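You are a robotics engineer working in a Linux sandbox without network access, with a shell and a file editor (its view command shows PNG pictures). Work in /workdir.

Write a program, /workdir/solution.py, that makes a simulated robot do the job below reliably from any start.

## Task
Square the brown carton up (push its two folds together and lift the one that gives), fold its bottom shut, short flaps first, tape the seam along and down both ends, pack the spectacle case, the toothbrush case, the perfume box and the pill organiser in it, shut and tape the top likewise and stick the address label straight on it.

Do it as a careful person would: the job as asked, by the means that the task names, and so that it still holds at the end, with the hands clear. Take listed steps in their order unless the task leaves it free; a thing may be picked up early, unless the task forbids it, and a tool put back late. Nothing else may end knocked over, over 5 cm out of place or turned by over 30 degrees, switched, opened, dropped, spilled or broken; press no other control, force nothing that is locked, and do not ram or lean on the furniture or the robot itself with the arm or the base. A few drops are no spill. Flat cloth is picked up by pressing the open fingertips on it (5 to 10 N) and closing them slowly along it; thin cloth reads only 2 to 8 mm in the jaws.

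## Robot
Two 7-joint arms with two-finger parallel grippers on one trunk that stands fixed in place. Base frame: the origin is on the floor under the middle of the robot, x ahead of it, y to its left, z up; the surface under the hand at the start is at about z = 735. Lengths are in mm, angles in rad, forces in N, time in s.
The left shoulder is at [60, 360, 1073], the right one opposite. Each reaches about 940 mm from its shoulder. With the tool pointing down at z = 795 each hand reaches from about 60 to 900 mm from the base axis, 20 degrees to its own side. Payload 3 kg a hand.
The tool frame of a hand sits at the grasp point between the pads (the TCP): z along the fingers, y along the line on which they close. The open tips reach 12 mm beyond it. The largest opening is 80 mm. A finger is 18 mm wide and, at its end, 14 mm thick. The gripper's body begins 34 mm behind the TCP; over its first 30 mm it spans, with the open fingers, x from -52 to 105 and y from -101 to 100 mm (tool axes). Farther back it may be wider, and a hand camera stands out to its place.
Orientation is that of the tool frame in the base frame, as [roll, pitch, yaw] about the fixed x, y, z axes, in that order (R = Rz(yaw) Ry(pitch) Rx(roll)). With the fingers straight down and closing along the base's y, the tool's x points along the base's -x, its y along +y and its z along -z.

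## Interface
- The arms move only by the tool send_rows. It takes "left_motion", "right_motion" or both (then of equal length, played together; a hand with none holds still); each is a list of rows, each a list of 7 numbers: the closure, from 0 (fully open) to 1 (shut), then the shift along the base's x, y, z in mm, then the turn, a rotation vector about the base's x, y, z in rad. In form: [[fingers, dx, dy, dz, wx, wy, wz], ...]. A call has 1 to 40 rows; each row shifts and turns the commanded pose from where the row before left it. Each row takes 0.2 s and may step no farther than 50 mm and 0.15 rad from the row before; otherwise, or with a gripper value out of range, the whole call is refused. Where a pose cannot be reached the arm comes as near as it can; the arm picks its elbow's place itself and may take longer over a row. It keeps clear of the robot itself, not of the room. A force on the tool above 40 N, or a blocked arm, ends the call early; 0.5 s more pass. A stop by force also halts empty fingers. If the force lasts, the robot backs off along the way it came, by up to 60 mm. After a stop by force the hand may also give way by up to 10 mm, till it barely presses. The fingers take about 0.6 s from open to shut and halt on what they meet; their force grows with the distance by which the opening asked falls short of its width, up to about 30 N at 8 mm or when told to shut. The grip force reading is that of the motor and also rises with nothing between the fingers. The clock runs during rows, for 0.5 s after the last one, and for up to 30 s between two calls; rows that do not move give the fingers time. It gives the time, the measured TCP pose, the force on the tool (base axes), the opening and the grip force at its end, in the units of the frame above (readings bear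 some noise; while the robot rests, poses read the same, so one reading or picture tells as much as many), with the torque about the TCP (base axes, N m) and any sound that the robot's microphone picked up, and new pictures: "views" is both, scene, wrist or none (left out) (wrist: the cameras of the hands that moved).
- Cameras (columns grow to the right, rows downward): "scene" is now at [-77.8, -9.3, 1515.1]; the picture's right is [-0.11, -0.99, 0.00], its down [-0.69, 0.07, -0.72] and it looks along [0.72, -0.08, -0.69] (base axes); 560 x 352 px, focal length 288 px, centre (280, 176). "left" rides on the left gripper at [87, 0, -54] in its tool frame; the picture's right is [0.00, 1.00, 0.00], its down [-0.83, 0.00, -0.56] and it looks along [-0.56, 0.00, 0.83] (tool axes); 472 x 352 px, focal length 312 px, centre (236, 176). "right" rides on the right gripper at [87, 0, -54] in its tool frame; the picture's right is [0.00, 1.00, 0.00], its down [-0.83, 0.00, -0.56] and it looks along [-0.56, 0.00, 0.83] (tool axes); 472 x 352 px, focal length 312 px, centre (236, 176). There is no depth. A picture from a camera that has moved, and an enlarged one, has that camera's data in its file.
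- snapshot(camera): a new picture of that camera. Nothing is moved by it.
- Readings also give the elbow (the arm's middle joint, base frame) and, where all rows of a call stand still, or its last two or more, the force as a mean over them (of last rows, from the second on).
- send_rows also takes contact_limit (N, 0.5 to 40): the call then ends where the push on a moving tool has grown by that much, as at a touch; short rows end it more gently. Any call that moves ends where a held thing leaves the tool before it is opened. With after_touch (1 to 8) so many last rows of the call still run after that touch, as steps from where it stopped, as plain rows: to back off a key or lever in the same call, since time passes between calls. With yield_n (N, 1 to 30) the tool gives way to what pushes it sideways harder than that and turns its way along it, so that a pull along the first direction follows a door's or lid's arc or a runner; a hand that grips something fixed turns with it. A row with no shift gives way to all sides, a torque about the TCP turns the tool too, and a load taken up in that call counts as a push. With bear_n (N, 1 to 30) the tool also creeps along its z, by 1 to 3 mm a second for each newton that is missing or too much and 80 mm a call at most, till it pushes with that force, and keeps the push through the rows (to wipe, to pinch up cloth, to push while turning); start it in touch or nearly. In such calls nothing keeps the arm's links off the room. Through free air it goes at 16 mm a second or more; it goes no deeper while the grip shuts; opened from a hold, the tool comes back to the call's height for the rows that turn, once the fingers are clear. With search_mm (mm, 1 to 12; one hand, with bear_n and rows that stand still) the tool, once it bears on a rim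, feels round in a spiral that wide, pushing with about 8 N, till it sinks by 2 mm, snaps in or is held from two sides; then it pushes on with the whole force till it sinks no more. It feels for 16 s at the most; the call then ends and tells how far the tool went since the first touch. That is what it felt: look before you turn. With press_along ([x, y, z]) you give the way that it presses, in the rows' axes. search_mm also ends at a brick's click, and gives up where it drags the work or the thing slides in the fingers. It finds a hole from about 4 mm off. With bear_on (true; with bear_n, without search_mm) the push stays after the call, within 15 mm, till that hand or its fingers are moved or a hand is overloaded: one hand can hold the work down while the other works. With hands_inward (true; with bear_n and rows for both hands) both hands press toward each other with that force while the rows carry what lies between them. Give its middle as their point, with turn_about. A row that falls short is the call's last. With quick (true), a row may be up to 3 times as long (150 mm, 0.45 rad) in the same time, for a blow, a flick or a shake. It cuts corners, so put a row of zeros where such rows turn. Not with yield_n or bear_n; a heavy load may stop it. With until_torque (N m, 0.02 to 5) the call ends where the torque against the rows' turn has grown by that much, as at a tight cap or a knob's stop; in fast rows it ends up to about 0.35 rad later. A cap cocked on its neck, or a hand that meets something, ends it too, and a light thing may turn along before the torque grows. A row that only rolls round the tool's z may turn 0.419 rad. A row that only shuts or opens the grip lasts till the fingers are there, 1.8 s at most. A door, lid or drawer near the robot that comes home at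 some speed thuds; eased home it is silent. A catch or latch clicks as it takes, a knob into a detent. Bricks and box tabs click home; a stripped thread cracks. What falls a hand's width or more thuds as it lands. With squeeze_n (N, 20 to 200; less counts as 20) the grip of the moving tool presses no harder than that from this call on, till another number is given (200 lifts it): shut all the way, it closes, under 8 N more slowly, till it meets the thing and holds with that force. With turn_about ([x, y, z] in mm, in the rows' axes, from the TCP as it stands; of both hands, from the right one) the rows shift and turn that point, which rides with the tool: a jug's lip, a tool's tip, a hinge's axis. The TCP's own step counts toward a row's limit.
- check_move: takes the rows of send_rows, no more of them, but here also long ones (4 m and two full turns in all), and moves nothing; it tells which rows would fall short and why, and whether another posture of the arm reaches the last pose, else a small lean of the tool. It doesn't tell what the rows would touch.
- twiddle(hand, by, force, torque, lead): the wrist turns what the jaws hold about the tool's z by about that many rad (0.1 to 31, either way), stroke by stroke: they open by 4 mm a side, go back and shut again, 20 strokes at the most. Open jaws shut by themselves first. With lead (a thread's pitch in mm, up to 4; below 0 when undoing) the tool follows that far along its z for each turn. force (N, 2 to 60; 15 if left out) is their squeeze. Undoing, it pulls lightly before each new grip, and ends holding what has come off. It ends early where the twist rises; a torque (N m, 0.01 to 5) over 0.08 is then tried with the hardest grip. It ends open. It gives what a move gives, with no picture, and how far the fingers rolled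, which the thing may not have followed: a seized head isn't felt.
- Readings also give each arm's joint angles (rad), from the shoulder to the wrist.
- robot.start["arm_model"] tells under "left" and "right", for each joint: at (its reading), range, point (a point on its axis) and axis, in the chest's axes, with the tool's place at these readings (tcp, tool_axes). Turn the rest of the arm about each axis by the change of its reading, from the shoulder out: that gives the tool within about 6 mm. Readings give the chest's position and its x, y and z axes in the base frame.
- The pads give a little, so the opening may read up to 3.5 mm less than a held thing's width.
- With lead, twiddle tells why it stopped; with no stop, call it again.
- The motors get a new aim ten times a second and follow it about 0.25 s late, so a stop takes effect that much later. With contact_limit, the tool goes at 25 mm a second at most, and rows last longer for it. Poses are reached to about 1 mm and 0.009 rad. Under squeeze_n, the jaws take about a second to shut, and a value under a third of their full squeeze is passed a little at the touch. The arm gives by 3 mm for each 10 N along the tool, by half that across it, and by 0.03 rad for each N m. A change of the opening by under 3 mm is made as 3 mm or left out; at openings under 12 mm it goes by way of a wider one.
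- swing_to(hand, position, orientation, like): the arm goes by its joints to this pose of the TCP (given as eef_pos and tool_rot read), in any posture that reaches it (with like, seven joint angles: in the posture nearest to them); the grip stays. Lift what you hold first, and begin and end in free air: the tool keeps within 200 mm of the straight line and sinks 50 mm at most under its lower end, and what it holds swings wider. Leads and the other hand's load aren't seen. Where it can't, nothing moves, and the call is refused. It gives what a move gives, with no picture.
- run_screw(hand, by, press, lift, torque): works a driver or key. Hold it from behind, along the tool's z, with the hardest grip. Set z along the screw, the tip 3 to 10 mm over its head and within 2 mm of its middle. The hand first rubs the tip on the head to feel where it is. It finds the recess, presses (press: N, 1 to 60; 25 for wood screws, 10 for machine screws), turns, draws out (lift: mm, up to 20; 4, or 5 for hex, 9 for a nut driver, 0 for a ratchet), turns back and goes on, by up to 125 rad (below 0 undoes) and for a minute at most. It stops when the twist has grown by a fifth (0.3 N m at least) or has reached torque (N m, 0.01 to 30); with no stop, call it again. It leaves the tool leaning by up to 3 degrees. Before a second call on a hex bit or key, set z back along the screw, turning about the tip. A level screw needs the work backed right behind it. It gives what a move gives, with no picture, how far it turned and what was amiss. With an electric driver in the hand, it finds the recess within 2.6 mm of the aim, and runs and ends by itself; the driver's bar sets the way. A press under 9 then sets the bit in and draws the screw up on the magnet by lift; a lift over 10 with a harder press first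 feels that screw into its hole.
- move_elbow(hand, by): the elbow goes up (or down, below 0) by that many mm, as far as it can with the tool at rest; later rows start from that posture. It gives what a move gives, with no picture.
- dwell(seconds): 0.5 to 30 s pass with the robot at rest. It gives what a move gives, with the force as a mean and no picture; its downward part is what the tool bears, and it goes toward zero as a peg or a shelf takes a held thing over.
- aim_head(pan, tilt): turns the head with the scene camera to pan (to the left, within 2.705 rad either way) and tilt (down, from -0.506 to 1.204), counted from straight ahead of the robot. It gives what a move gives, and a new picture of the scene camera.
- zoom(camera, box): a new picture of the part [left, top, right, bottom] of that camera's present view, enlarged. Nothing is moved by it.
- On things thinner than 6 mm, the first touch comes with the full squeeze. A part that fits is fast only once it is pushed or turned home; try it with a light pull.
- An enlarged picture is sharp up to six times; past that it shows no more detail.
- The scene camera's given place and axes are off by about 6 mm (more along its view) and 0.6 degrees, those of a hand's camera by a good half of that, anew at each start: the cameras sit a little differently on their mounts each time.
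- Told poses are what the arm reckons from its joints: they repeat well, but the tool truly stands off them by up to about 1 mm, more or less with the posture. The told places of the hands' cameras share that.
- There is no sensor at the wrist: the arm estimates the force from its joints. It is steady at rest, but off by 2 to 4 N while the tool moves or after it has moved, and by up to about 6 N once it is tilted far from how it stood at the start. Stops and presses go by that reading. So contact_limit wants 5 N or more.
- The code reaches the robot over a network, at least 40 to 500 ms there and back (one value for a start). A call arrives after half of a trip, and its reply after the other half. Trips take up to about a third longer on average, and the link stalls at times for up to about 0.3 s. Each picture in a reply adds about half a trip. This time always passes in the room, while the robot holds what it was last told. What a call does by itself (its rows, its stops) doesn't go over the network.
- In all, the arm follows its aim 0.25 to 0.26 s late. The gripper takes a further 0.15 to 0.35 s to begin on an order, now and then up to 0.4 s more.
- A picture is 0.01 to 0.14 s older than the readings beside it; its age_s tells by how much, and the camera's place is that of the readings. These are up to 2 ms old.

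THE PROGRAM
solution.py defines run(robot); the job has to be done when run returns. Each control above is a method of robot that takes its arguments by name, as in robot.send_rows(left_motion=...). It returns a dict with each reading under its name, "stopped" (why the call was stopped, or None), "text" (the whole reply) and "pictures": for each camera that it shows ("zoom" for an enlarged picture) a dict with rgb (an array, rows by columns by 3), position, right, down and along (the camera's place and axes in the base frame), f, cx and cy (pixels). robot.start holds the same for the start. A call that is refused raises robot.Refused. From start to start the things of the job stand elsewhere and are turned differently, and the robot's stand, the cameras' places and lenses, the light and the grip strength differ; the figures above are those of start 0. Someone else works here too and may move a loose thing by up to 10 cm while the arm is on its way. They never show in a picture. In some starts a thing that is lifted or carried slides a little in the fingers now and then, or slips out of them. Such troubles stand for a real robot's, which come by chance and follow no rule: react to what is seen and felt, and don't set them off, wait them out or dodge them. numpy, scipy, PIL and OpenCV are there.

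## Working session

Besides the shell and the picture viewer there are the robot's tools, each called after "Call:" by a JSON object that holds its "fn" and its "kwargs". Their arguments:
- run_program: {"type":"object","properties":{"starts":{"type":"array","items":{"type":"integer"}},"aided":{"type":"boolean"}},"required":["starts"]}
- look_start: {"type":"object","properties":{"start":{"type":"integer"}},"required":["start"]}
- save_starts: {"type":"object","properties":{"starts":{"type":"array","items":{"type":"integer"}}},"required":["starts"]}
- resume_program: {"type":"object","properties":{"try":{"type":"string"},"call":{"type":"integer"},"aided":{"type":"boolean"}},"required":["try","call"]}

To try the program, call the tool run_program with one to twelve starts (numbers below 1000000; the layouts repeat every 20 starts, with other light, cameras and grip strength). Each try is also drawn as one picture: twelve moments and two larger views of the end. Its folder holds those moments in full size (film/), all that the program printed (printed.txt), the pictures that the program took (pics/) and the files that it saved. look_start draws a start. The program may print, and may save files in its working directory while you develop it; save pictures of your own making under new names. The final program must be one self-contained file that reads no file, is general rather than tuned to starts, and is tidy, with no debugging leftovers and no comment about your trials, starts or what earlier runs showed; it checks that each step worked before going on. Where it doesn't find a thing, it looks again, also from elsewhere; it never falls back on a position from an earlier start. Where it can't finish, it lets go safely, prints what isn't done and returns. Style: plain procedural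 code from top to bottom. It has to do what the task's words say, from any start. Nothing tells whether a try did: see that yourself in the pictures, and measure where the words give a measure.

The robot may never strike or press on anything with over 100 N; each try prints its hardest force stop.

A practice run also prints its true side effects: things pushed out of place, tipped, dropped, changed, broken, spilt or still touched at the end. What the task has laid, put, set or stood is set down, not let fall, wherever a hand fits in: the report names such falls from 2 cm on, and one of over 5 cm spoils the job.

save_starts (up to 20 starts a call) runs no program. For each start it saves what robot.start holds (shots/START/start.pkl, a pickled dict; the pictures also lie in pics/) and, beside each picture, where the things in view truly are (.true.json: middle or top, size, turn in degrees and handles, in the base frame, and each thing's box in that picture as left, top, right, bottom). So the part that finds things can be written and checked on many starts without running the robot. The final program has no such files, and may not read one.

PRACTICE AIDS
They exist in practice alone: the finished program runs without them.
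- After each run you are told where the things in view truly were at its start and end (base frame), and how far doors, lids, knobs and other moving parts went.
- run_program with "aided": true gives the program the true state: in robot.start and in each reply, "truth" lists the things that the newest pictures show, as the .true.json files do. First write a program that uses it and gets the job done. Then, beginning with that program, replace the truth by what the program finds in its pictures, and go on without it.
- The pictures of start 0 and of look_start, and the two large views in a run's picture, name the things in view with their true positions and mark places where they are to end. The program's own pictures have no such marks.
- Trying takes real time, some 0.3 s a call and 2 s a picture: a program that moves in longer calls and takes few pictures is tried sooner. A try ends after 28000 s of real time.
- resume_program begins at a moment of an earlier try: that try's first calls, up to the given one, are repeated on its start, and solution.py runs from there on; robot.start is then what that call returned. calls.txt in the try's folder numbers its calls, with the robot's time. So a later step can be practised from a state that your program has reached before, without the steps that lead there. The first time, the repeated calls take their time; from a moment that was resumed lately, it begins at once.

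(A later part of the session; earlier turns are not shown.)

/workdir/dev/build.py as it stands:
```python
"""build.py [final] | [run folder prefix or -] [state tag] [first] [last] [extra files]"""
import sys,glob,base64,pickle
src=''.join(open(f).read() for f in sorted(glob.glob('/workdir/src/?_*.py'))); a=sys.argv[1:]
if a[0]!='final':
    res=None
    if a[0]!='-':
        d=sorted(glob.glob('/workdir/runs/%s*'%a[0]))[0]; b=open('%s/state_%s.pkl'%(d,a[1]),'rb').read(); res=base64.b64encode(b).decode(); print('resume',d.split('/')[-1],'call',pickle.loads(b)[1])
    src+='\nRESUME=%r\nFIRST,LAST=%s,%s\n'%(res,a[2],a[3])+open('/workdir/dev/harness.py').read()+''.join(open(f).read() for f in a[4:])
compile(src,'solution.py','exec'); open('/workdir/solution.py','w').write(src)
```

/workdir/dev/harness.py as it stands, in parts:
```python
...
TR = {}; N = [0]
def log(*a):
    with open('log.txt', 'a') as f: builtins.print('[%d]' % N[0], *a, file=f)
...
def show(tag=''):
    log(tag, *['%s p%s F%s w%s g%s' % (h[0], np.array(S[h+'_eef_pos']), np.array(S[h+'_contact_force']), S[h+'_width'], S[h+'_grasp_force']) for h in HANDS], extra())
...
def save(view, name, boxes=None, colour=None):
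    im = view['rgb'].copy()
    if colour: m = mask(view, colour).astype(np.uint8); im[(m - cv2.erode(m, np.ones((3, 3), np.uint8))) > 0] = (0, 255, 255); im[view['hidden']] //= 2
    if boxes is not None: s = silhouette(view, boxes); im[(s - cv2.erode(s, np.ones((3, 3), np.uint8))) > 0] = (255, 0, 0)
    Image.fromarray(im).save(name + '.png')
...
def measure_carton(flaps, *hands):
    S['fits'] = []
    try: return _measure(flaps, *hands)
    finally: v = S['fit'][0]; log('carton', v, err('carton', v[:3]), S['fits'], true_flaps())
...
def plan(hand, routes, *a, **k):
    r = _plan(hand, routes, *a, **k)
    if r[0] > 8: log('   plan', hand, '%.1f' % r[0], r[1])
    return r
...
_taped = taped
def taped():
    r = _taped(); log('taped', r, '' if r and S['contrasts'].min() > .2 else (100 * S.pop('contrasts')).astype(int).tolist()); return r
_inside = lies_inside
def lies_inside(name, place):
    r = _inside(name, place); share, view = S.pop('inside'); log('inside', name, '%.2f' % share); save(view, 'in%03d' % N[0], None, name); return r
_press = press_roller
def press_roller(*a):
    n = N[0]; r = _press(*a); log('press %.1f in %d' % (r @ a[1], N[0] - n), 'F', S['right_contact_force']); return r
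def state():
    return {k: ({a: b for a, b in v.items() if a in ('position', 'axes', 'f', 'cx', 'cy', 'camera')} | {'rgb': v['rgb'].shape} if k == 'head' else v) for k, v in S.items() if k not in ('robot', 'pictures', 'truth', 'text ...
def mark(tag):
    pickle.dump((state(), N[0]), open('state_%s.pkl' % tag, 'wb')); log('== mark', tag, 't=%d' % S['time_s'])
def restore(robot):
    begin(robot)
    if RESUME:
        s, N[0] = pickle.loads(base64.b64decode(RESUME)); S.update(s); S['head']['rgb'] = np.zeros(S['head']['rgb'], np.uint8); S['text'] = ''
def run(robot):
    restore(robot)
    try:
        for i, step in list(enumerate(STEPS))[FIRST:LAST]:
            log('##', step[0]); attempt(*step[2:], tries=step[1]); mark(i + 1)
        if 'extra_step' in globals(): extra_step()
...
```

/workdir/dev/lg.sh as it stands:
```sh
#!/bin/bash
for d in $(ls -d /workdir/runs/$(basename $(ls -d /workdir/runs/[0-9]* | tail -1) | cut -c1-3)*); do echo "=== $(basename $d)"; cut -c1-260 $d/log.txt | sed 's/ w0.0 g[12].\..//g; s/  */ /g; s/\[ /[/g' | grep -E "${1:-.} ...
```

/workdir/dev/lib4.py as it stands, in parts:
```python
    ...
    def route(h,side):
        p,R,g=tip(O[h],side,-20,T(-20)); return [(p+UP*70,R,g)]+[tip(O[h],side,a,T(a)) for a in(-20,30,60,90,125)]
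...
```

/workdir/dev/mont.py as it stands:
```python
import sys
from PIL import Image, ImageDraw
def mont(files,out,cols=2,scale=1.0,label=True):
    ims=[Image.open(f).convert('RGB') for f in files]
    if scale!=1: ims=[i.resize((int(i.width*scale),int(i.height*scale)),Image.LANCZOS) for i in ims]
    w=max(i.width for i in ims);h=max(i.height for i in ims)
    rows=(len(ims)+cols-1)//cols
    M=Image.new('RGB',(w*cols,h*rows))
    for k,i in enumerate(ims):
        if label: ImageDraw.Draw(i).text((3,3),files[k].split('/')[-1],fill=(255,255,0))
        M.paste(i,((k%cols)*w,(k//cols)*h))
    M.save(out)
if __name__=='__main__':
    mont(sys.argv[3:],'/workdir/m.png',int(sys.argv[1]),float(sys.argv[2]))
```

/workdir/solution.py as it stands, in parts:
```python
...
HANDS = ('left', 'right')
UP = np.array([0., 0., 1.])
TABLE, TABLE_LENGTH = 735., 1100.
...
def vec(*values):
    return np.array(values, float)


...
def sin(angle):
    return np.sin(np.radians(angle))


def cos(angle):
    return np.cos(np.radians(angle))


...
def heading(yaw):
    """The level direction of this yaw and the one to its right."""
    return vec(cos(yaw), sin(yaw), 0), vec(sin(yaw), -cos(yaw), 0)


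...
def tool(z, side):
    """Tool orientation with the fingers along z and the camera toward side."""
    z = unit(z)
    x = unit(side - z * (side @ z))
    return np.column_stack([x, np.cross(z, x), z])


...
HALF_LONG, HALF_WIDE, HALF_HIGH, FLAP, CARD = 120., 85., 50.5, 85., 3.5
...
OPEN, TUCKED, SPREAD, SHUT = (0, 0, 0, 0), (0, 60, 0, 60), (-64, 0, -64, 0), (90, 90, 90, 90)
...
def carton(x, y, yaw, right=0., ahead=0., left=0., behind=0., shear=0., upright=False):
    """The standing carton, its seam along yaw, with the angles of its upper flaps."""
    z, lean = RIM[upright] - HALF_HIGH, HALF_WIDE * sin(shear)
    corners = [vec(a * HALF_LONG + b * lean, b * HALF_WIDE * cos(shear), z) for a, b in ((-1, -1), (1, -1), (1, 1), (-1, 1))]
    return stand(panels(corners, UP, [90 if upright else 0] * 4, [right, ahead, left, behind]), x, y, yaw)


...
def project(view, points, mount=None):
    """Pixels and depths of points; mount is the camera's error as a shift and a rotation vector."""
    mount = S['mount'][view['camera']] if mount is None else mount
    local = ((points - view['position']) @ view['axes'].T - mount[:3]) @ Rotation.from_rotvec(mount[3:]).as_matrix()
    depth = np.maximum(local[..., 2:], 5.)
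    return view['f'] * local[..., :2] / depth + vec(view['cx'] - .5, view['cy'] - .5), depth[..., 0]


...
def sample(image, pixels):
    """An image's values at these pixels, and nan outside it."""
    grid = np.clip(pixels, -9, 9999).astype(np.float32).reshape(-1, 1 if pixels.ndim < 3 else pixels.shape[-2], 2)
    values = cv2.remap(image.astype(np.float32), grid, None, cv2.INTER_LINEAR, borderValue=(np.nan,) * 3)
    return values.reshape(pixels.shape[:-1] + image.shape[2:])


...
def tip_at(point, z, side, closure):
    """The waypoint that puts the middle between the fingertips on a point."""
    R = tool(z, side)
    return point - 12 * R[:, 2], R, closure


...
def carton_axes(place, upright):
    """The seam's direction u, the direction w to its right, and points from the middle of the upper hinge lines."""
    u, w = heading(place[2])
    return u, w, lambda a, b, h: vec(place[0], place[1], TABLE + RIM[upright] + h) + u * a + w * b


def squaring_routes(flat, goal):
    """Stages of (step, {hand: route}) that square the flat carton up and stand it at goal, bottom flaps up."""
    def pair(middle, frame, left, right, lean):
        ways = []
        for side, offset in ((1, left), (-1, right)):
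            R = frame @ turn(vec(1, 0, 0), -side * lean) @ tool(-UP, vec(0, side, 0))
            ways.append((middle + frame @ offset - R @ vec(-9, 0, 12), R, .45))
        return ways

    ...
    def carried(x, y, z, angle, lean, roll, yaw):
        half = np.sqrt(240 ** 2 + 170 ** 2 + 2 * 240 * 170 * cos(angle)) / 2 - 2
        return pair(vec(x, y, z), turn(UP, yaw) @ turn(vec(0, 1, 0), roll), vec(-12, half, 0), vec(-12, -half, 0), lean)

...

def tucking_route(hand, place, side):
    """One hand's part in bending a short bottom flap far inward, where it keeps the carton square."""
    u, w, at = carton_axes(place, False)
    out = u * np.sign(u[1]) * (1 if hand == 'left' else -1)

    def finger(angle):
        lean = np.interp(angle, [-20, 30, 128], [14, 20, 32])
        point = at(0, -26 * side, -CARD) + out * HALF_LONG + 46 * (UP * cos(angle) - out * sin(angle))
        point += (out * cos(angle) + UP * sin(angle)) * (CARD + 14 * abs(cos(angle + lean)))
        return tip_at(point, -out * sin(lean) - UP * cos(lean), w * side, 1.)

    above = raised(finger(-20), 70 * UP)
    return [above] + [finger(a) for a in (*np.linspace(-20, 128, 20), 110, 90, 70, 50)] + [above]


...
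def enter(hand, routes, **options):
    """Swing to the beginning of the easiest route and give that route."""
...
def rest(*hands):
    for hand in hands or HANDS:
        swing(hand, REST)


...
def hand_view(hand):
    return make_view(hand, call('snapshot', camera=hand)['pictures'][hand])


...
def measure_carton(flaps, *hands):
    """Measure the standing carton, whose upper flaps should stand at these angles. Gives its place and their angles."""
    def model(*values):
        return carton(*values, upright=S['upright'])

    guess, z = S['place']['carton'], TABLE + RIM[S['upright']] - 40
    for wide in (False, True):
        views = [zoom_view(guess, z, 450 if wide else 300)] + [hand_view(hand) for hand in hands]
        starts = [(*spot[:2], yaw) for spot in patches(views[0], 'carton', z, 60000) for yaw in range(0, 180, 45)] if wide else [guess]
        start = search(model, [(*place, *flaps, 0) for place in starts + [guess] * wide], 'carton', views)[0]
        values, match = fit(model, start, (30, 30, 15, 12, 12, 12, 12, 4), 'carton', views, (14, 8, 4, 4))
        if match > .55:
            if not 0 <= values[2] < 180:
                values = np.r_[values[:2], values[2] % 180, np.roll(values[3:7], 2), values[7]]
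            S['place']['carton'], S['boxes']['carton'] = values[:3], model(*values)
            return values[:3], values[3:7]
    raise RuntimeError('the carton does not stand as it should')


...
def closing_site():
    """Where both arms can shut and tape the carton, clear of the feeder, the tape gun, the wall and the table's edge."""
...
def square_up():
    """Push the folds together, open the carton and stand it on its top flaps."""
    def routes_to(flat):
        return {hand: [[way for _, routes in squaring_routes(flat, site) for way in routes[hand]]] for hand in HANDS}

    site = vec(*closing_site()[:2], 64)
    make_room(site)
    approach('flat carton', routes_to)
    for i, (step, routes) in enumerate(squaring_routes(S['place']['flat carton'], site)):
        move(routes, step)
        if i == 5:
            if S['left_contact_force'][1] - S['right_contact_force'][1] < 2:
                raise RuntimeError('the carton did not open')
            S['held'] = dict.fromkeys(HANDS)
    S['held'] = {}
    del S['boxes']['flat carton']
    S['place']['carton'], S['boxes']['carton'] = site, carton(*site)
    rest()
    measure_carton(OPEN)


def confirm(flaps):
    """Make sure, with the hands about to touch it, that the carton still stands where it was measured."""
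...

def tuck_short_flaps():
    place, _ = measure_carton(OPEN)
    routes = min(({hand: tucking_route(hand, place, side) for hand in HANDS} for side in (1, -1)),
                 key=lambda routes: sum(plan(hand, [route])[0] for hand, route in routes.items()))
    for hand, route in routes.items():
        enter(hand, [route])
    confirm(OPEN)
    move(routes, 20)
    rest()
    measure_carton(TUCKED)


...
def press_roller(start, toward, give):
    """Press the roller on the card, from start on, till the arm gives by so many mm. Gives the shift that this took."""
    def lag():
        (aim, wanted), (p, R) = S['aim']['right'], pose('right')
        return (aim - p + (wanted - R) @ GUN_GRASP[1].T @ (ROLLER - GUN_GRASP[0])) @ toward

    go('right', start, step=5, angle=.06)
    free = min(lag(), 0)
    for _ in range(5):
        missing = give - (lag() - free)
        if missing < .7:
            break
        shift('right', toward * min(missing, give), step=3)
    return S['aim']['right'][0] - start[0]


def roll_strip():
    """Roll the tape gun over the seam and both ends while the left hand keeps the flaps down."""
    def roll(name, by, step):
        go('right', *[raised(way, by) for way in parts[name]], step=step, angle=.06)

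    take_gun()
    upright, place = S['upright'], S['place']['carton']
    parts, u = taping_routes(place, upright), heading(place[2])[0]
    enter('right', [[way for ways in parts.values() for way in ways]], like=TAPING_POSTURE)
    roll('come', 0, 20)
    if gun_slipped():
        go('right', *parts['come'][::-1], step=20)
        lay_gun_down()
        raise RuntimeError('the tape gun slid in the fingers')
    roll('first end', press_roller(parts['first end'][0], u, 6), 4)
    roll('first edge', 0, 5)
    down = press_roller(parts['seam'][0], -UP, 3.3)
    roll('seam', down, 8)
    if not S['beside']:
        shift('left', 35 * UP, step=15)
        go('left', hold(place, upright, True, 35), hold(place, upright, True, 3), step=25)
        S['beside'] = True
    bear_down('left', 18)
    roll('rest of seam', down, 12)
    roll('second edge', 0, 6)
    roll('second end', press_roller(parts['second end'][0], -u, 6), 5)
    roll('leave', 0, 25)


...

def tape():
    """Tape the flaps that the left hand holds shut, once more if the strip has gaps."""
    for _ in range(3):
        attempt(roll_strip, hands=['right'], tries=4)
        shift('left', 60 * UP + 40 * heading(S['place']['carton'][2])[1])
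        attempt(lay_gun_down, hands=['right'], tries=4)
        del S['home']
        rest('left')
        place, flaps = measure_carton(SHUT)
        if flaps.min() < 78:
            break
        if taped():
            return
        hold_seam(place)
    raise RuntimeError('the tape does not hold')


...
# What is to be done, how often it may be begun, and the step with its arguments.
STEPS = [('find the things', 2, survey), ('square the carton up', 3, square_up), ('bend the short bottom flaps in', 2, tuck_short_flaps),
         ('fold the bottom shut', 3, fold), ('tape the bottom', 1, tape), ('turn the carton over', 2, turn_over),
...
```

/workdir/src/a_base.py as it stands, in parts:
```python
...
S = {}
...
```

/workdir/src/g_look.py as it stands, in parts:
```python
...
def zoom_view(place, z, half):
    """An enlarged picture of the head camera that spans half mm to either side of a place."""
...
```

View /workdir/m.png

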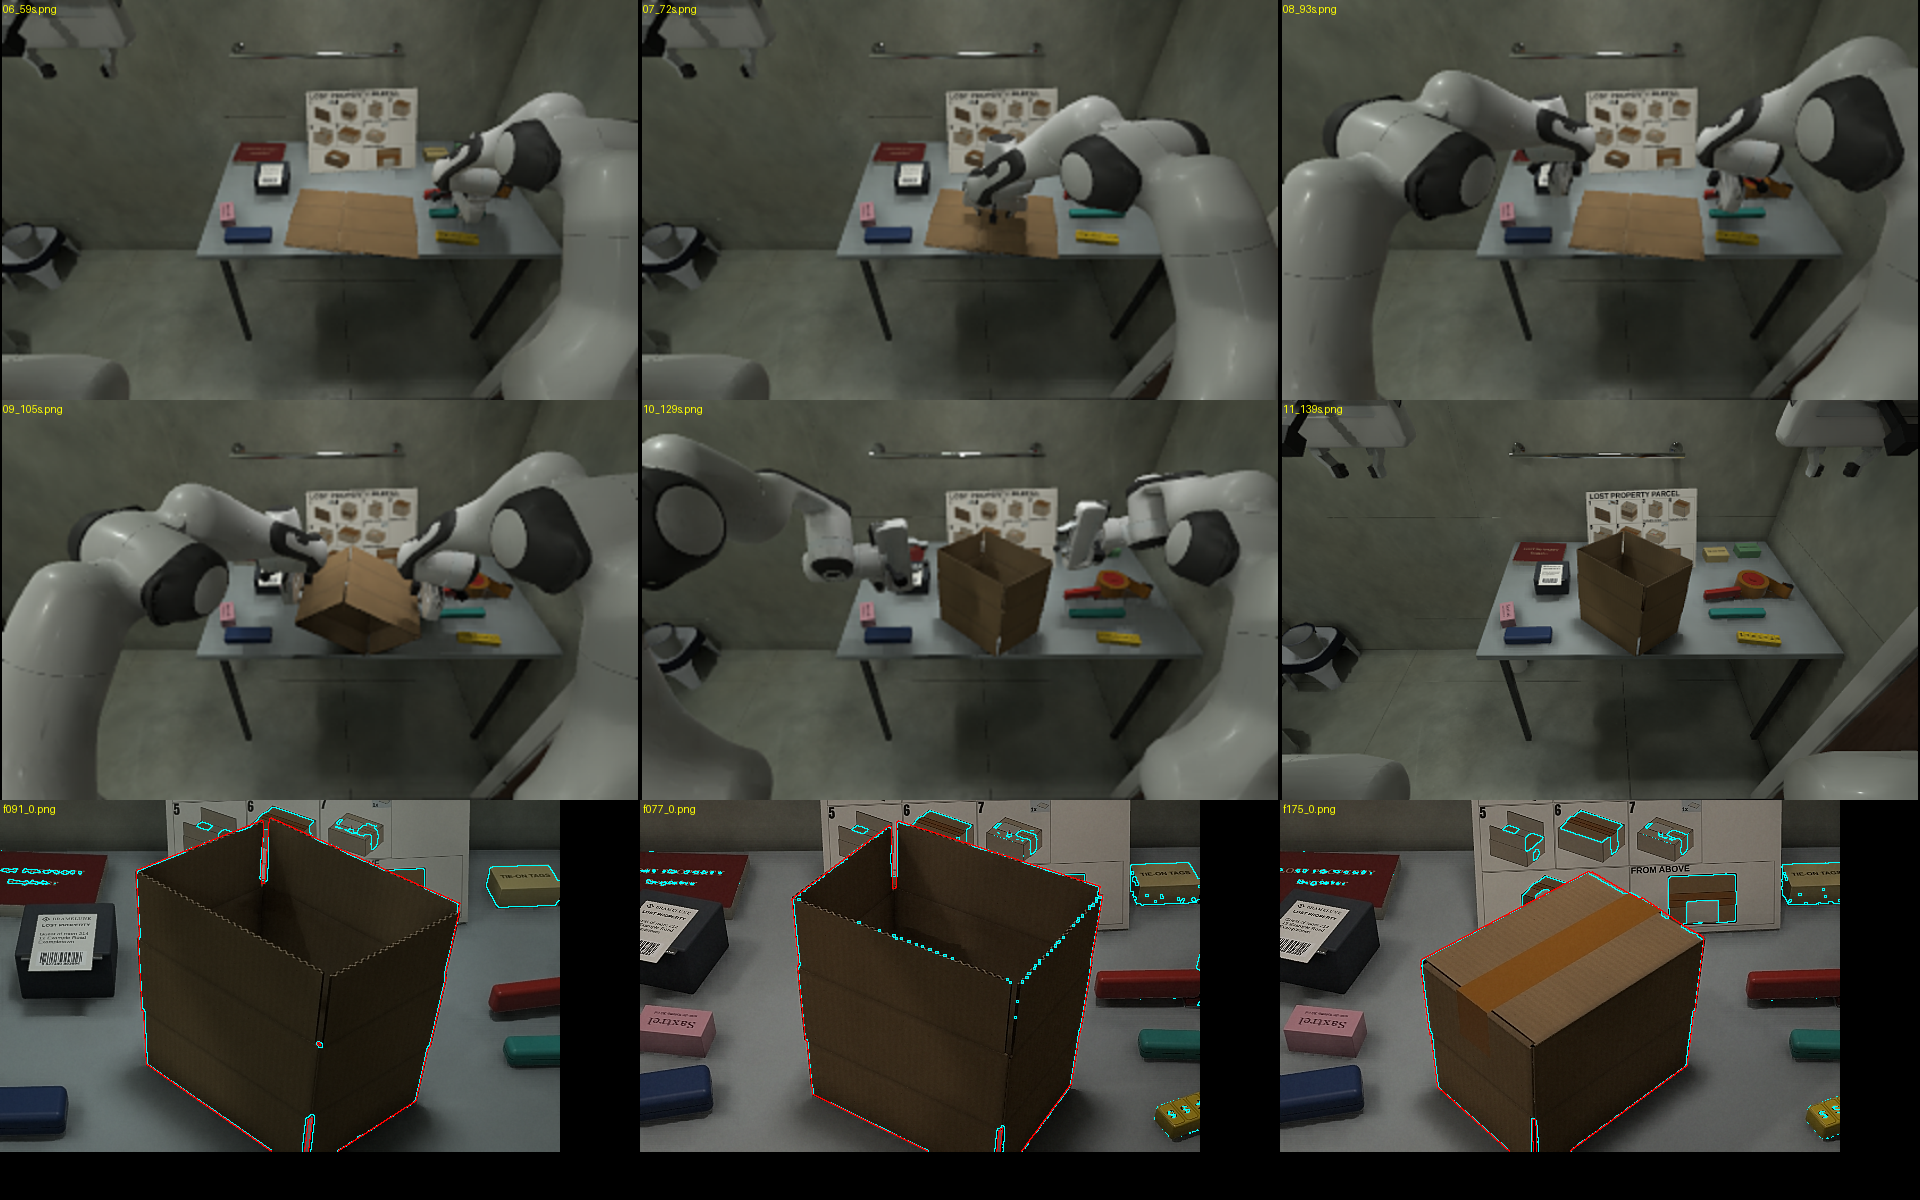

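```bash
cd /workdir && python3 - <<'E'
s=open('dev/harness.py').read()
s=s.replace("def state():","""_move = move
def move(routes, *a, **k):
    r = _move(routes, *a, **k)
    for h in routes:
        miss = S[h + '_eef_pos'] - S['aim'][h][0]
        if np.linalg.norm(miss) > 9: log('   MISS', h, miss, 'F', S[h + '_contact_force'], S[h + '_joint angles'])
    if S.get('verbose'): show(' '.join('%s=%g' % (n.split()[2][:2], t['now']) for n, t in TR.items() if 'wall' in n and n in S['seen']))
    return r
def state():""")
s=s.replace("if r[0] > 8: log(","if r[0] > 25 and S.get('verbose'): log(")
open('dev/harness.py','w').write(s)
E
cat > /tmp/x3.py <<'E'
_sr=squaring_routes
_ap=approach
def approach(name,*a):
    r=_ap(name,*a)
    if name=='flat carton' and len(r)==2: S['verbose']=1
    return r
_mv=move
def move(routes,*a,**k):
    r=_mv(routes,*a,**k)
    if S.get('verbose') and S['held']: save(zoom_view((685,-80),880,330),'sq%03d'%N[0])
    return r
E
python3 dev/build.py 081_start0 1 1 2 /tmp/x3.py
```

```text
resume 081_start0 call 39
```

Call:
{"fn": "resume_program", "kwargs": {"try": "081_start0", "call": 39, "aided": true}}

```text
start 0: the program ran to its end; ended at 137 s after 59 calls; force stops 0; side effects: none; picture: runs/082_start0/film.png
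truly, at the start (base frame, mm): brown carton middle [703.0, -30.0, 737.0], turned -99.0 degrees; spectacle case middle [616.0, 215.0, 752.0], turned -89.0 degrees; brown carton inside top [659.0, -24.0, 823.0], turned -99.0 degrees; toothbrush case middle [669.0, -424.0, 748.0], turned -88.0 degrees; perfume box middle [706.0, 298.0, 753.0], turned -166.0 degrees; pill organiser middle [606.0, -430.0, 746.0], turned 81.0 degrees; address label middle [848.0, 165.0, 810.0], turned -89.0 degrees; brown carton back bottom flap middle [585.0, -184.0, 747.0], turned to 0.0 degrees (shut 90.0, open 0.0); brown carton back wall middle [678.0, -198.0, 747.0], turned to 178.0 degrees (shut 90.0, open 0.0); brown carton back top flap middle [770.0, -212.0, 747.0], turned to 0.0 degrees (shut 90.0, open 0.0); brown carton front bottom flap middle [610.0, -16.0, 737.0], turned to 0.0 degrees (shut 90.0, open 0.0); brown carton left bottom flap middle [619.0, 18.0, 744.0], turned to 0.0 degrees (shut 90.0, open 0.0); label feeder middle [874.0, 165.0, 772.0], turned -89.0 degrees; brown carton left wall middle [708.0, 4.0, 744.0], turned to 2.0 degrees (shut 90.0, open 0.0); brown carton front top flap middle [796.0, -44.0, 737.0], turned to 0.0 degrees (shut 90.0, open 0.0); brown carton left top flap middle [797.0, -9.0, 744.0], turned to 0.0 degrees (shut 90.0, open 0.0)
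truly, at the end (base frame, mm): brown carton middle [604.0, -60.0, 871.0], turned -116.0 degrees; spectacle case middle [616.0, 215.0, 752.0], turned -89.0 degrees; brown carton inside top [682.0, -97.0, 916.0], turned -116.0 degrees; toothbrush case middle [715.0, -464.0, 748.0], turned -89.0 degrees; perfume box middle [706.0, 298.0, 753.0], turned -166.0 degrees; pill organiser middle [602.0, -496.0, 746.0], turned 81.0 degrees; address label middle [848.0, 165.0, 810.0], turned -89.0 degrees; brown carton right bottom flap middle [631.0, -203.0, 961.0], turned to -0.0 degrees (shut 90.0, open 0.0)
truly, parts that move: brown carton back bottom flap turns from 90 (shut) to 0 (open) degrees: 0 at the start, 0 to 0 on the way, 0 at the end; brown carton back wall turns from 90 (shut) to 0 (open) degrees: 178 at the start, 50.7 to 178 on the way, 87.2 at the end; brown carton back top flap turns from 90 (shut) to 0 (open) degrees: 0 at the start, -0.1 to 0 on the way, -0.1 at the end; brown carton front bottom flap turns from 90 (shut) to 0 (open) degrees: 0 at the start, 0 to 0 on the way, 0 at the end; brown carton left bottom flap turns from 90 (shut) to 0 (open) degrees: 0 at the start, 0 to 0 on the way, 0 at the end; brown carton left wall turns from 90 (shut) to 0 (open) degrees: 2 at the start, 2 to 129.3 on the way, 92.8 at the end; brown carton front top flap turns from 90 (shut) to 0 (open) degrees: 0 at the start, 0 to 0 on the way, 0 at the end; brown carton left top flap turns from 90 (shut) to 0 (open) degrees: 0 at the start, 0 to 0 on the way, 0 at the end
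```

```bash
cd /workdir && dev/lg.sh | tail -22; python3 dev/mont.py 4 .8 runs/082_start0/sq*.png
```

```text
[44] toothbrush case ('right',) [668.3 -424.3 91.6] err [-0.7 -0.3 -0.4] [0.75, 0.75]
[51] send_rows stopped in row 10 (right hand): touch
[56] toothbrush case ('right',) [713.9 -464.3 91. ] err [-1.1 -0.3 -0. ] [0.74, 0.74]
[61] flat carton ('right',) [688.8 -114.7 -8.5] err [-0.9 -0.7 0.5] [0.94, 0.95]
[63] send_rows stopped in row 10 (right hand): touch
[68] flat carton [682.2 -131.1 -8.7] err [-0.5 -0.2 0.3] [0.97, 0.97]
[75] flat carton ('left', 'right') [681.9 -131.3 -8.6] err [-0.8 -0.4 0.4] [0.99, 0.99]
[76] ba=178 le=2 ri=2 l p[704.1 93.1 880.1] F[-0.4 -0.9 -1. ] w44.0 g0.0 r p[637.2 -351.1 884.8] F[-0.8 -0.2 1. ] w43.7 g0.1 
[77] ba=178 le=2 ri=2 l p[703.6 92.6 760.2] F[-0.1 -1.9 -2.5] w44.0 g0.0 r p[636.8 -351.4 764.2] F[-0.4 0.6 1.8] w43.7 g0.1 
[78] ba=178 le=2 ri=2 l p[703.7 92.3 748.7] F[-0.2 -2.8 -1.5] w44.0 g0.0 r p[636.5 -351.6 754.1] F[-0.8 -0.6 1.4] w43.7 g0.0 
[79] ba=178 le=2 ri=2 l p[702.5 83.4 749.3] F[0.9 9.7 -2.1] w44.2 g0.1 r p[638.6 -340.8 754.3] F[-2.2 -11.6 0.5] w43.7 g0.2 
[80] ba=150.7 le=29.3 ri=29.3 l p[701.4 78.2 798.4] F[-0.3 6. -2.6] w44.0 g0.0 r p[639.5 -333.9 799.2] F[-2.9 -7. 1.3] w43.7 g0.0 
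[81] ba=118.1 le=61.9 ri=61.9 l p[698.9 60.5 851.4] F[1.5 2.6 -3.8] w44.0 g0.0 r p[642.9 -310.1 849. ] F[-0.5 -4.1 0.5] w43.7 g0.0 
[82] ba=104 le=76 ri=76 l p[661.1 86.5 941.2] F[2.6 -2. -4.7] w44.0 g0.1 r p[633.4 -267.4 941.2] F[-1.1 -3.7 1.4] w43.7 g0.1 
[84] ba=91.8 le=88.2 ri=88.2 l p[623.7 108.3 942. ] F[0.5 -3.1 -5.3] w44.0 g0.2 r p[623.7 -218.9 941.6] F[-1.8 -1.7 -0.1] w43.7 g0.1 
[86] ba=81.7 le=98.3 ri=98.3 l p[626.8 96.1 962.9] F[1.6 -3.8 -5. ] w44.0 g0.0 r p[625.8 -206.3 962.3] F[-1.9 -1.9 -0.9] w43.7 g0.7 
[88] ba=50.7 le=129.3 ri=129.3 l p[655.3 9.6 909.7] F[-0.3 -2.3 -1.4] w44.0 g0.0 r p[696.8 -202.9 909.4] F[-2.6 -2. -0.2] w43.7 g0.1 
[90] ba=50.9 le=129.1 ri=129.1 l p[656.5 10.2 883.8] F[-0.2 -2.1 2. ] w43.7 g0.1 r p[696.7 -203.5 882.7] F[-1.7 -2.3 0.9] w43.7 g0.3 
[92] ba=87.2 le=92.8 ri=92.8 l p[640.5 88.8 883.3] F[0. -4.2 -3.1] w44.0 g0.1 r p[712.1 -281.9 883.1] F[-2.2 -0.7 1.2] w43.7 g0.0 
[94] ba=87.2 le=92.8 ri=92.8 l p[640.5 88.3 1032.3] F[1.5 -4.4 -2.6] w44.0 g0.0 r p[712.1 -281.7 1032.3] F[-1.4 -0.9 0. ] w43.7 g0.0 
[98] carton [682.6 -93.2 64.1 -1.4 -0.2 -0. -0. -3.8] err [0.6 4.9 0.1] [0.93] ri=-0
[98] == mark 2 t=136
```

```bash
cd /workdir && cat > dev/ed.py <<'E'
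def sub(path, old, new):
    s=open(path).read(); assert s.count(old)==1,(path,old,s.count(old)); open(path,'w').write(s.replace(old,new))
def span(path, a, b, new):
    s=open(path).read(); i=s.index(a); j=s.index(b,i) if b else len(s); open(path,'w').write(s[:i]+new+s[j:])
A,B,C,D,E,F,G,H,I,Z=['/workdir/src/'+n+'.py' for n in 'a_base b_kin c_models d_see e_routes f_move g_look h_steps i_label z_run'.split()]
HA='/workdir/dev/harness.py'
E
python3 - <<'E'
exec(open('/workdir/dev/ed.py').read())
sub(E,"def squaring_routes(flat, goal):",'''def half_diagonal(angle):
    """How far the flat carton's two folds are from its middle when they have opened by this angle."""
    return np.hypot(HALF_LONG + HALF_WIDE * cos(angle), HALF_WIDE * sin(angle))


def squaring_routes(flat, goal):''')
sub(E,"half = np.sqrt(240 ** 2 + 170 ** 2 + 2 * 240 * 170 * cos(angle)) / 2 - 2","half = half_diagonal(angle) - 2")
sub(E,"def tucking_route(",'''def bending_route(hand, place, shear, goal, angle):
    """One hand's part in pushing the standing carton's folds together till they open by this angle, and leaving it at goal."""
    def fold(place, opened, height):
        out = heading(place[2] + 35 - shear / 3)[0] * (1 if hand == 'left' else -1)
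        middle = vec(place[0], place[1], TABLE + 150 + height)
        return tip_at(middle + out * half_diagonal(opened), -out * cos(15) - UP * sin(15), UP, .72)

    return ([fold(place, 55 - shear, 150), fold(place, 55 - shear, 0), fold(place, 110, 0)]
            + [fold(goal, angle, 0), fold(goal, 55, 0), fold(goal, 55, 150)])


def tucking_route(''')
sub(G,"            S['place']['carton'], S['boxes']['carton'] = values[:3], model(*values)\n","            S['place']['carton'], S['boxes']['carton'], S['shear'] = values[:3], model(*values), values[7]\n")
sub(G,"(30, 30, 15, 12, 12, 12, 12, 4)","(30, 30, 15, 12, 12, 12, 12, 8)")
sub(H,"    site = vec(*closing_site()[:2], 64)\n","    site = S['site'] = vec(*closing_site()[:2], 64)\n")
sub(H,"    S['place']['carton'], S['boxes']['carton'] = site, carton(*site)\n    rest()\n    measure_carton(OPEN)\n","    S['place']['carton'], S['boxes']['carton'] = site, carton(*site)\n    rest()\n    measure_carton(OPEN)\n")
sub(H,"def tuck_short_flaps():",'''def bend_square():
    """Push the folds together once more where the carton has sprung back too far or stands askew."""
    angle = 127
    for _ in range(4):
        place, _ = measure_carton(OPEN)
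        if S['shear'] < 5 and np.linalg.norm((place - S['site']) * vec(1, 1, 3)) < 45:
            return
        routes = {hand: enter(hand, [bending_route(hand, place, S['shear'], S['site'], angle)]) for hand in HANDS}
        confirm(OPEN)
        for part, step in ((slice(1, 2), 25), (slice(2, 5), 6), (slice(5, 6), 45)):
            move({hand: route[part] for hand, route in routes.items()}, step, .04)
        S['place']['carton'], S['boxes']['carton'] = S['site'], carton(*S['site'])
        rest()
        angle += 4
    raise RuntimeError('the carton does not stay square')


def tuck_short_flaps():''')
sub(Z,"('square the carton up', 3, square_up), ","('open the carton', 3, square_up), ('square the carton up', 2, bend_square),\n         ")
sub(H,"press_roller(parts['seam'][0], -UP, 3.3)","press_roller(parts['seam'][0], -UP, 4)")
span(H,"def taped():","def tape():",'''def taped():
    """Whether there is tape, which is redder than the card beside it, all along the seam and well down both ends."""
    def contrast(view, line):
        across = np.arange(-60, 61, 2)
        points = np.array([[at(a, b, h) for b in across] for a, h in line])
        colours = sample(cv2.GaussianBlur(view['rgb'], (0, 0), 1), project(view, points)[0])
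        redness = np.log((colours[..., 0] + 3) / (colours[..., 2] + 3))
        return np.median(redness[:, abs(across) < 15], 1) - np.median(redness[:, abs(across) > 33], 1)

    place = S['place']['carton']
    u, w, at = carton_axes(place, S['upright'])
    contrasts = [contrast(zoom_view(place, at(0, 0, 0)[2], 220), [(a, 3) for a in range(-110, 111, 10)])]
    for hand, end in zip(HANDS, (1, -1)):
        enter(hand, [[(at(a * end, 0, h), tool(-UP, u * end), 0.)] for a, h in ((220, 130), (200, 90), (170, 60))])
        contrasts.append(contrast(hand_view(hand), [(end * (HALF_LONG + CARD), h) for h in range(-15, -46, -10)]))
        rest(hand)
    S['contrasts'] = np.concatenate(contrasts)
    return np.concatenate(contrasts).min() > .1


''')
sub(H,"        missing = give - (lag() - free)\n","        missing = give - (lag() - free); S.setdefault('lags', []).append(round(float(lag()), 1))\n")
sub(HA,"'F', S['right_contact_force']); return r","S.pop('lags'), 'F', S['right_contact_force']); return r")
sub(HA,"log('taped', r, '' if","log('taped', r, '%.2f' % S['contrasts'].min() if")
E
python3 dev/build.py 081_start0 2 2 20; python3 - <<'E'
s=open('/workdir/solution.py').read().replace("S['text'] = ''","S['text'] = ''; S['site']=vec(685,-95,64)")
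open('/workdir/solution.py','w').write(s)
E
```

```text
resume 081_start0 call 91
```

Call:
{"fn": "resume_program", "kwargs": {"try": "081_start0", "call": 91, "aided": true}}

```text
start 0: the program ran to its end; ended at 1061 s after 449 calls; force stops 0; side effects: none; picture: runs/083_start0/film.png
truly, at the start (base frame, mm): brown carton middle [703.0, -30.0, 737.0], turned -99.0 degrees; spectacle case middle [616.0, 215.0, 752.0], turned -89.0 degrees; brown carton inside top [659.0, -24.0, 823.0], turned -99.0 degrees; toothbrush case middle [669.0, -424.0, 748.0], turned -88.0 degrees; perfume box middle [706.0, 298.0, 753.0], turned -166.0 degrees; pill organiser middle [606.0, -430.0, 746.0], turned 81.0 degrees; address label middle [848.0, 165.0, 810.0], turned -89.0 degrees; brown carton back bottom flap middle [585.0, -184.0, 747.0], turned to 0.0 degrees (shut 90.0, open 0.0); brown carton back wall middle [678.0, -198.0, 747.0], turned to 178.0 degrees (shut 90.0, open 0.0); brown carton back top flap middle [770.0, -212.0, 747.0], turned to 0.0 degrees (shut 90.0, open 0.0); brown carton front bottom flap middle [610.0, -16.0, 737.0], turned to 0.0 degrees (shut 90.0, open 0.0); brown carton left bottom flap middle [619.0, 18.0, 744.0], turned to 0.0 degrees (shut 90.0, open 0.0); label feeder middle [874.0, 165.0, 772.0], turned -89.0 degrees; brown carton left wall middle [708.0, 4.0, 744.0], turned to 2.0 degrees (shut 90.0, open 0.0); brown carton front top flap middle [796.0, -44.0, 737.0], turned to 0.0 degrees (shut 90.0, open 0.0); brown carton left top flap middle [797.0, -9.0, 744.0], turned to 0.0 degrees (shut 90.0, open 0.0)
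truly, at the end (base frame, mm): brown carton middle [761.0, -54.0, 787.0], turned -56.0 degrees; address label middle [848.0, 165.0, 810.0], turned -89.0 degrees
truly, parts that move: brown carton back bottom flap turns from 90 (shut) to 0 (open) degrees: 0 at the start, -0.7 to 90.3 on the way, 90 at the end; brown carton back wall turns from 90 (shut) to 0 (open) degrees: 178 at the start, 65.7 to 178 on the way, 90.3 at the end; brown carton back top flap turns from 90 (shut) to 0 (open) degrees: 0 at the start, -68.7 to 90.3 on the way, 90 at the end; brown carton front bottom flap turns from 90 (shut) to 0 (open) degrees: 0 at the start, -1.5 to 90.3 on the way, 90 at the end; brown carton left bottom flap turns from 90 (shut) to 0 (open) degrees: 0 at the start, 0 to 97 on the way, 89.7 at the end; brown carton left wall turns from 90 (shut) to 0 (open) degrees: 2 at the start, 2 to 114.3 on the way, 89.7 at the end; brown carton front top flap turns from 90 (shut) to 0 (open) degrees: 0 at the start, -64.7 to 90.3 on the way, 90.2 at the end; brown carton left top flap turns from 90 (shut) to 0 (open) degrees: 0 at the start, 0 to 95.1 on the way, 89.9 at the end
Trying again, because a move was stopped: stopped in row 4 (left hand): the held thing left the tool; the commanded pose is now the measured one
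Trying again, because a move was stopped: stopped in row 3 (left hand): the held thing left the tool; the commanded pose is now the measured one
```

```bash
cd /workdir; dev/lg.sh | grep -v '== mark'
```

```text
=== 083_start0
[91] ## square the carton up
[92] carton [674.6 -97.4 46.5 -1. -1.1 0.1 0.9 9.8] err [-13.8 -10.2 -0.5] [0.91] ri=0
[97] carton [674.4 -97.3 46.5 -1.1 -1.1 0.3 0.7 9.7] err [-14. -10.2 -0.5] [0.9] ba=0 fr=0 le=0 ri=0
[103] carton [682.9 -95.2 62.7 -1.2 -0.1 -3.3 0.1 1.5] err [-3.4 -2.8 -0.3] [0.93] ri=0
[103] ## bend the short bottom flaps in
[104] carton [683. -95.3 62.8 -1. -0.2 -3.4 0.1 1.6] err [-3.3 -2.9 -0.2] [0.93] ri=0
[109] carton [682.9 -95.3 62.8 -1.6 -0. -3.3 1.9 1.6] err [-3.4 -2.9 -0.2] [0.93] ba=0 fr=0 le=-0 ri=0
[113] carton [685.1 -91.5 63.5 -0.4 62.5 -0.9 60. 1.6] err [-2.2 -2.2 0.5] [0.91] 
[113] ## fold the bottom shut
[114] carton [685.1 -91.6 63.5 -0.4 62.5 -1. 60. 1.5] err [-2.2 -2.2 0.5] [0.91] 
[117] carton [685.1 -91.6 63.5 -0. 62. -0.9 60. 1.5] err [-2.1 -2.2 0.5] [0.95] ba=0 fr=0 le=56 ri=59.8
[124] carton [683.9 -94.8 126.7 -1.4 60. 0.2 62.8 3.5] err [0.8 -2.8 0.7] [0.89] 
[129] carton [684.4 -94.8 126.6 -1.6 60. 0.1 64.6 3.2] err [1.2 -2.8 0.6] [0.86] ba=-0.2 fr=-0.1 le=55.9 ri=59.8
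[139] MISS right [2. 0.7 9.7] F [-1.1, -0.1, 16.5] [0.079, 0.541, 0.459, 1.702, -0.278, 0.958, -1.569]
[146] carton [687.4 -87.7 129.8 90.5 90. 87.8 89.9 0.9] err [-0. -0.5 -0.2] [0.89] ba=88.4 fr=87.2 le=89.6
[152] carton [687.6 -87.4 129.8 92.5 90. 90.2 90. 0.8] err [-0.9 -0.1 -0.2] [0.88] ba=90.3 fr=90.3 le=90 ri=90
[152] ## tape the bottom
[156] tape gun ('right',) [798.3 -429.8 -79.6] err [0.3 -0.8 0.4] [0.66, 0.66]
[160] hub 51685 0.000 true tcp [56.8 0.5 3.1] dir [93.7 17.5 -0.1] grip 30.1 F [-1.2, 0.8, 1.7]
[166] hub 51183 0.018 true tcp [58.1 0.9 3.4] dir [93.6 17.2 -0.6] grip 29.6 F [-1.7, -0.1, -2.7]
[170] press 9.8 in 4 [0.4, 2.6, 5.2, 6.0] F [0.9, -5.1, -2.1]
[176] press 10.7 in 4 [-0.1, 0.1, 1.0, 3.9] F [-0.7, -1.1, 3.7]
[178] MISS left [-1.3 -0.2 -11.4] F [0.0, -3.0, -3.9] [-0.119, 0.698, 0.782, 1.662, -0.11, 0.792, -1.15]
[187] press 13.9 in 5 [1.6, 1.0, 2.3, 5.1, 5.9] F [-4.3, 3.4, -1.7]
[190] MISS left [-1.3 -1.6 -11.9] F [1.1, -1.7, -7.3] [-0.187, 1.103, 0.918, 1.011, -0.012, 1.405, -1.721]
[193] hub 50718 0.022 true tcp [55.5 0.5 2.9] dir [92.7 17.5 -0.3] grip 29.5 F [-0.4, -0.2, -5.1]
[199] tape gun ('right',) [798.1 -430.1 -79. ] err [0.1 -1.1 1. ] [0.68, 0.68]
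[202] carton [689.2 -86. 129.7 89.6 90. 92.5 90. 0.9] err [-2.2 0.4 0.7] [0.86] 
[211] taped True [84, 85, 84, 84, 82, 83, 83, 81, 80, 80, 79, 79, 80, 79, 80, 80, 79, 79, 77, 78, 77, 78, 79, 53, 49, 46, 46, 13, 13, 18, 18]
[211] ## turn the carton over
[212] carton [688.9 -85.9 129.6 85.7 90. 89.4 90. 0.9] err [-2.5 0.5 0.6] [0.84] 
[217] carton [688.7 -85.8 129.6 91.2 90. 88.9 90. 1. ] err [-2.7 0.6 0.6] [0.86] ba=90.3 fr=90.2 le=90 ri=90
[228] carton [673.8 -59.5 58.9 -0.5 0.8 -2.3 0.2 -1.1] err [-1.8 -0.1 -0.1] [0.96] 
[228] ## spread the top flaps
[229] carton [673.8 -59.4 58.9 -0.5 0.8 -2.4 0.2 -1.1] err [-1.8 -0.1 -0.1] [0.96] 
[234] carton [674. -59. 58.9 -0.4 0. 0. 0.1 -0.7] err [-1.6 0.4 -0.1] [0.95] ba=0.8 fr=-0.6 le=0 ri=-0
[239] carton [672.8 -60.9 58.4 -58.6 0. -60.4 0.7 -1.1] err [-2.6 -0.9 0.4] [0.92] 
[239] ## pack the spectacle case
[240] carton [672.7 -61. 58.4 -58.6 0. -60.4 1.4 -1.1] err [-2.8 -0.9 0.4] [0.91] 
[244] spectacle case ('left',) [612.2 215.5 91.5] err [-3.8 0.5 0.5] [0.77, 0.77]
[253] send_rows stopped in row 10 (left hand): touch
[259] inside spectacle case 0.48
[259] ## pack the perfume box
[260] carton [666.7 -60.5 56.5 -58.7 0.1 -59.9 1.9 -1.1] err [-2.6 0.2 -0.5] [0.94] 
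[264] perfume box ('left',) [705.3 297.8 14.3] err [-0.7 -0.2 0.3] [0.83, 0.83]
[269] send_rows heard: thud | stopped in row 4 (left hand): the held thing left the tool; the commanded pose is now the measured one
[269] PRINT Trying again, because a move was stopped: stopped in row 4 (left hand): the held thing left the tool; the commanded pose is now the measured one
[274] send_rows stopped in row 7 (left hand): touch
[282] carton [666.7 -60.5 56.6 -58.7 0. -59.8 1.7 -1.1] err [-2.6 0.2 -0.4] [0.93] 
[286] inside perfume box 0.00
[287] perfume box [705.7 300.4 12.4] err [-2.3 0.4 -0.6] [1.0, 1.0]
[291] perfume box ('left',) [706.9 299.2 13.4] err [-1.1 -0.8 0.4] [0.86, 0.86]
[296] send_rows stopped in row 3 (left hand): the held thing left the tool; the commanded pose is now the measured one
[296] PRINT Trying again, because a move was stopped: stopped in row 3 (left hand): the held thing left the tool; the commanded pose is now the measured one
[301] send_rows stopped in row 7 (left hand): touch
[309] carton [666.8 -60.5 56.6 -58.7 0. -59.8 1.4 -1.1] err [-2.5 0.2 -0.4] [0.93] 
[313] inside perfume box 0.00
[314] perfume box [702.5 300.2 16.1] err [-2.5 0.2 -0.9] [1.0, 1.0]
[318] perfume box ('left',) [704. 299.2 17.5] err [-1. -0.8 0.5] [0.77, 0.77]
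[332] inside perfume box 0.67
[332] ## pack the toothbrush case
[333] carton [666.7 -60.5 56.6 -58.6 0. -60.4 1.9 -1.1] err [-2.6 0.3 -0.4] [0.93] 
[337] toothbrush case ('right',) [712.9 -464.7 91.3] err [-1.1 -0.7 0.3] [0.75, 0.75]
[346] send_rows stopped in row 9 (right hand): touch
[351] inside toothbrush case 0.67
[351] ## pack the pill organiser
[352] carton [666.6 -60.4 56.6 -58.5 -0.1 -60.3 1.8 -1.2] err [-2.7 0.3 -0.4] [0.93] 
[356] pill organiser ('right',) [600.8 -497.2 -98.7] err [-1.2 -1.2 0.3] [0.78, 0.78]
[360] pill organiser ('right',) [601.2 -496.9 -98.9] err [-0.8 -0.9 0.1] [0.77, 0.77]
[369] send_rows stopped in row 10 (right hand): touch
[375] inside pill organiser 0.91
[375] ## fold the top shut
[376] carton [666.6 -60.6 56.6 -58.6 0.1 -60.3 1.5 -1.1] err [-2.6 0.2 -0.4] [0.93] 
[379] carton [666.6 -60.5 56.6 -58.8 -0. -60.3 0.8 -1.1] err [-2.7 0.2 -0.4] [0.91] ba=-60.9 fr=-63.3 le=0 ri=-0
[386] carton [685.1 -94.7 122.5 -58.7 1.6 -59.8 0. 0.6] err [-2.4 0.2 0.5] [0.89] 
[391] carton [685.3 -94.9 122.4 -58.6 1.6 -60. 0.4 0.4] err [-2.1 0. 0.4] [0.9] ba=-60.8 fr=-63.3 le=0 ri=0.2
[401] MISS right [3.5 0.8 8.3] F [-1.5, -0.9, 13.5] [0.442, 0.639, 0.037, 1.71, -0.028, 0.784, -1.651]
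[408] carton [685.4 -101.8 123.9 92.7 90. 90. 90. 1.1] err [-1.7 -0.3 -0.1] [0.96] ba=87 fr=86.4 le=89.5 ri=89.6
[414] carton [684.8 -100.7 123.9 91. 90. 89.4 90. 0.6] err [-3.3 0.8 -0.1] [0.92] ba=90.3 fr=90.3 le=90 ri=90
[414] ## tape the top
[418] tape gun ('right',) [798. -430.1 -79. ] err [-0. -1.1 1. ] [0.66, 0.66]
[422] hub 51988 0.012 true tcp [57.3 0.1 2.2] dir [94.1 17. -0. ] grip 30.4 F [0.6, 1.8, 0.3]
[428] hub 51791 0.016 true tcp [59.1 1.1 3. ] dir [93.4 17.7 -0.6] grip 30.2 F [-1.8, -1.0, -2.1]
[432] press 8.9 in 4 [-0.1, 4.1, 4.8, 5.6] F [2.9, -6.0, -2.0]
[440] press 9.1 in 6 [2.2, 2.3, 2.4, 2.0, 2.0] F [-0.9, -0.6, -2.2]
[442] MISS left [-0.4 0.4 -10.5] F [0.2, -3.2, -5.3] [-0.134, 0.939, 0.84, 1.588, -0.344, 0.761, -1.147]
[451] press 16.6 in 5 [1.0, -0.1, 2.2, 4.3, 5.4] F [-5.4, 4.6, -3.1]
[454] MISS left [-2.2 0.7 -12.2] F [0.3, -3.0, -6.0] [0.056, 1.431, 0.958, 0.482, -0.192, 1.621, -1.82]
[457] hub 51223 0.018 true tcp [56.4 -0.1 2.2] dir [92.8 16.7 -0.8] grip 30.5 F [0.2, 0.8, -5.5]
[463] tape gun ('right',) [798.4 -429.8 -78.5] err [0.4 -0.8 0.5] [0.65, 0.64]
[466] carton [685.1 -101.3 124. 88. 90. 85.5 90. 0.8] err [-3. 0.2 -0. ] [0.93] 
[475] taped False [0, 0, 0, 0, 0, 69, 82, 9, -1, -1, -1, 38, 80, 78, 77, 77, 78, 76, 75, 76, 75, 75, 77, 30, 32, 31, 32, 51, 64, 77, 88]
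[482] tape gun ('right',) [798.4 -429.5 -78.5] err [0.4 -0.5 0.5] [0.66, 0.66]
[486] hub 51375 0.015 true tcp [56.5 0.3 1.8] dir [94.1 17.3 -0.1] grip 30.1 F [1.1, 1.4, -0.4]
[494] hub 50805 0.017 true tcp [58.1 0.7 2.9] dir [92.8 16.7 -0.8] grip 30.4 F [-1.7, -1.9, -2.4]
[497] press 6.7 in 3 [-1.5, 3.8, 4.4] F [1.5, -5.6, -1.9]
[504] press 11.1 in 5 [0.7, 0.8, 1.2, 2.2, 4.1] F [-0.3, -0.8, 3.5]
[506] MISS left [-0.6 0.7 -9.3] F [1.3, -2.0, -3.8] [-0.143, 0.932, 0.843, 1.6, -0.335, 0.754, -1.152]
[516] press 16.3 in 6 [0.1, 0.9, 2.7, 4.8, 5.1] F [-4.2, 5.1, -3.5]
[519] MISS left [0.1 -0.8 -10. ] F [0.5, -4.1, -5.9] [0.024, 1.41, 0.965, 0.548, -0.192, 1.588, -1.817]
[522] hub 50513 0.017 true tcp [55.8 0.5 1.6] dir [93.4 17.9 -0.6] grip 30.4 F [0.5, 1.8, -4.1]
[528] tape gun ('right',) [798.7 -431.2 -77.7] err [0.7 -0.2 0.3] [0.66, 0.66]
[531] carton [686. -102. 124. 86.6 90. 90. 90. 0.8] err [-3.1 0.5 0. ] [0.89] 
[540] taped True 0.30
```

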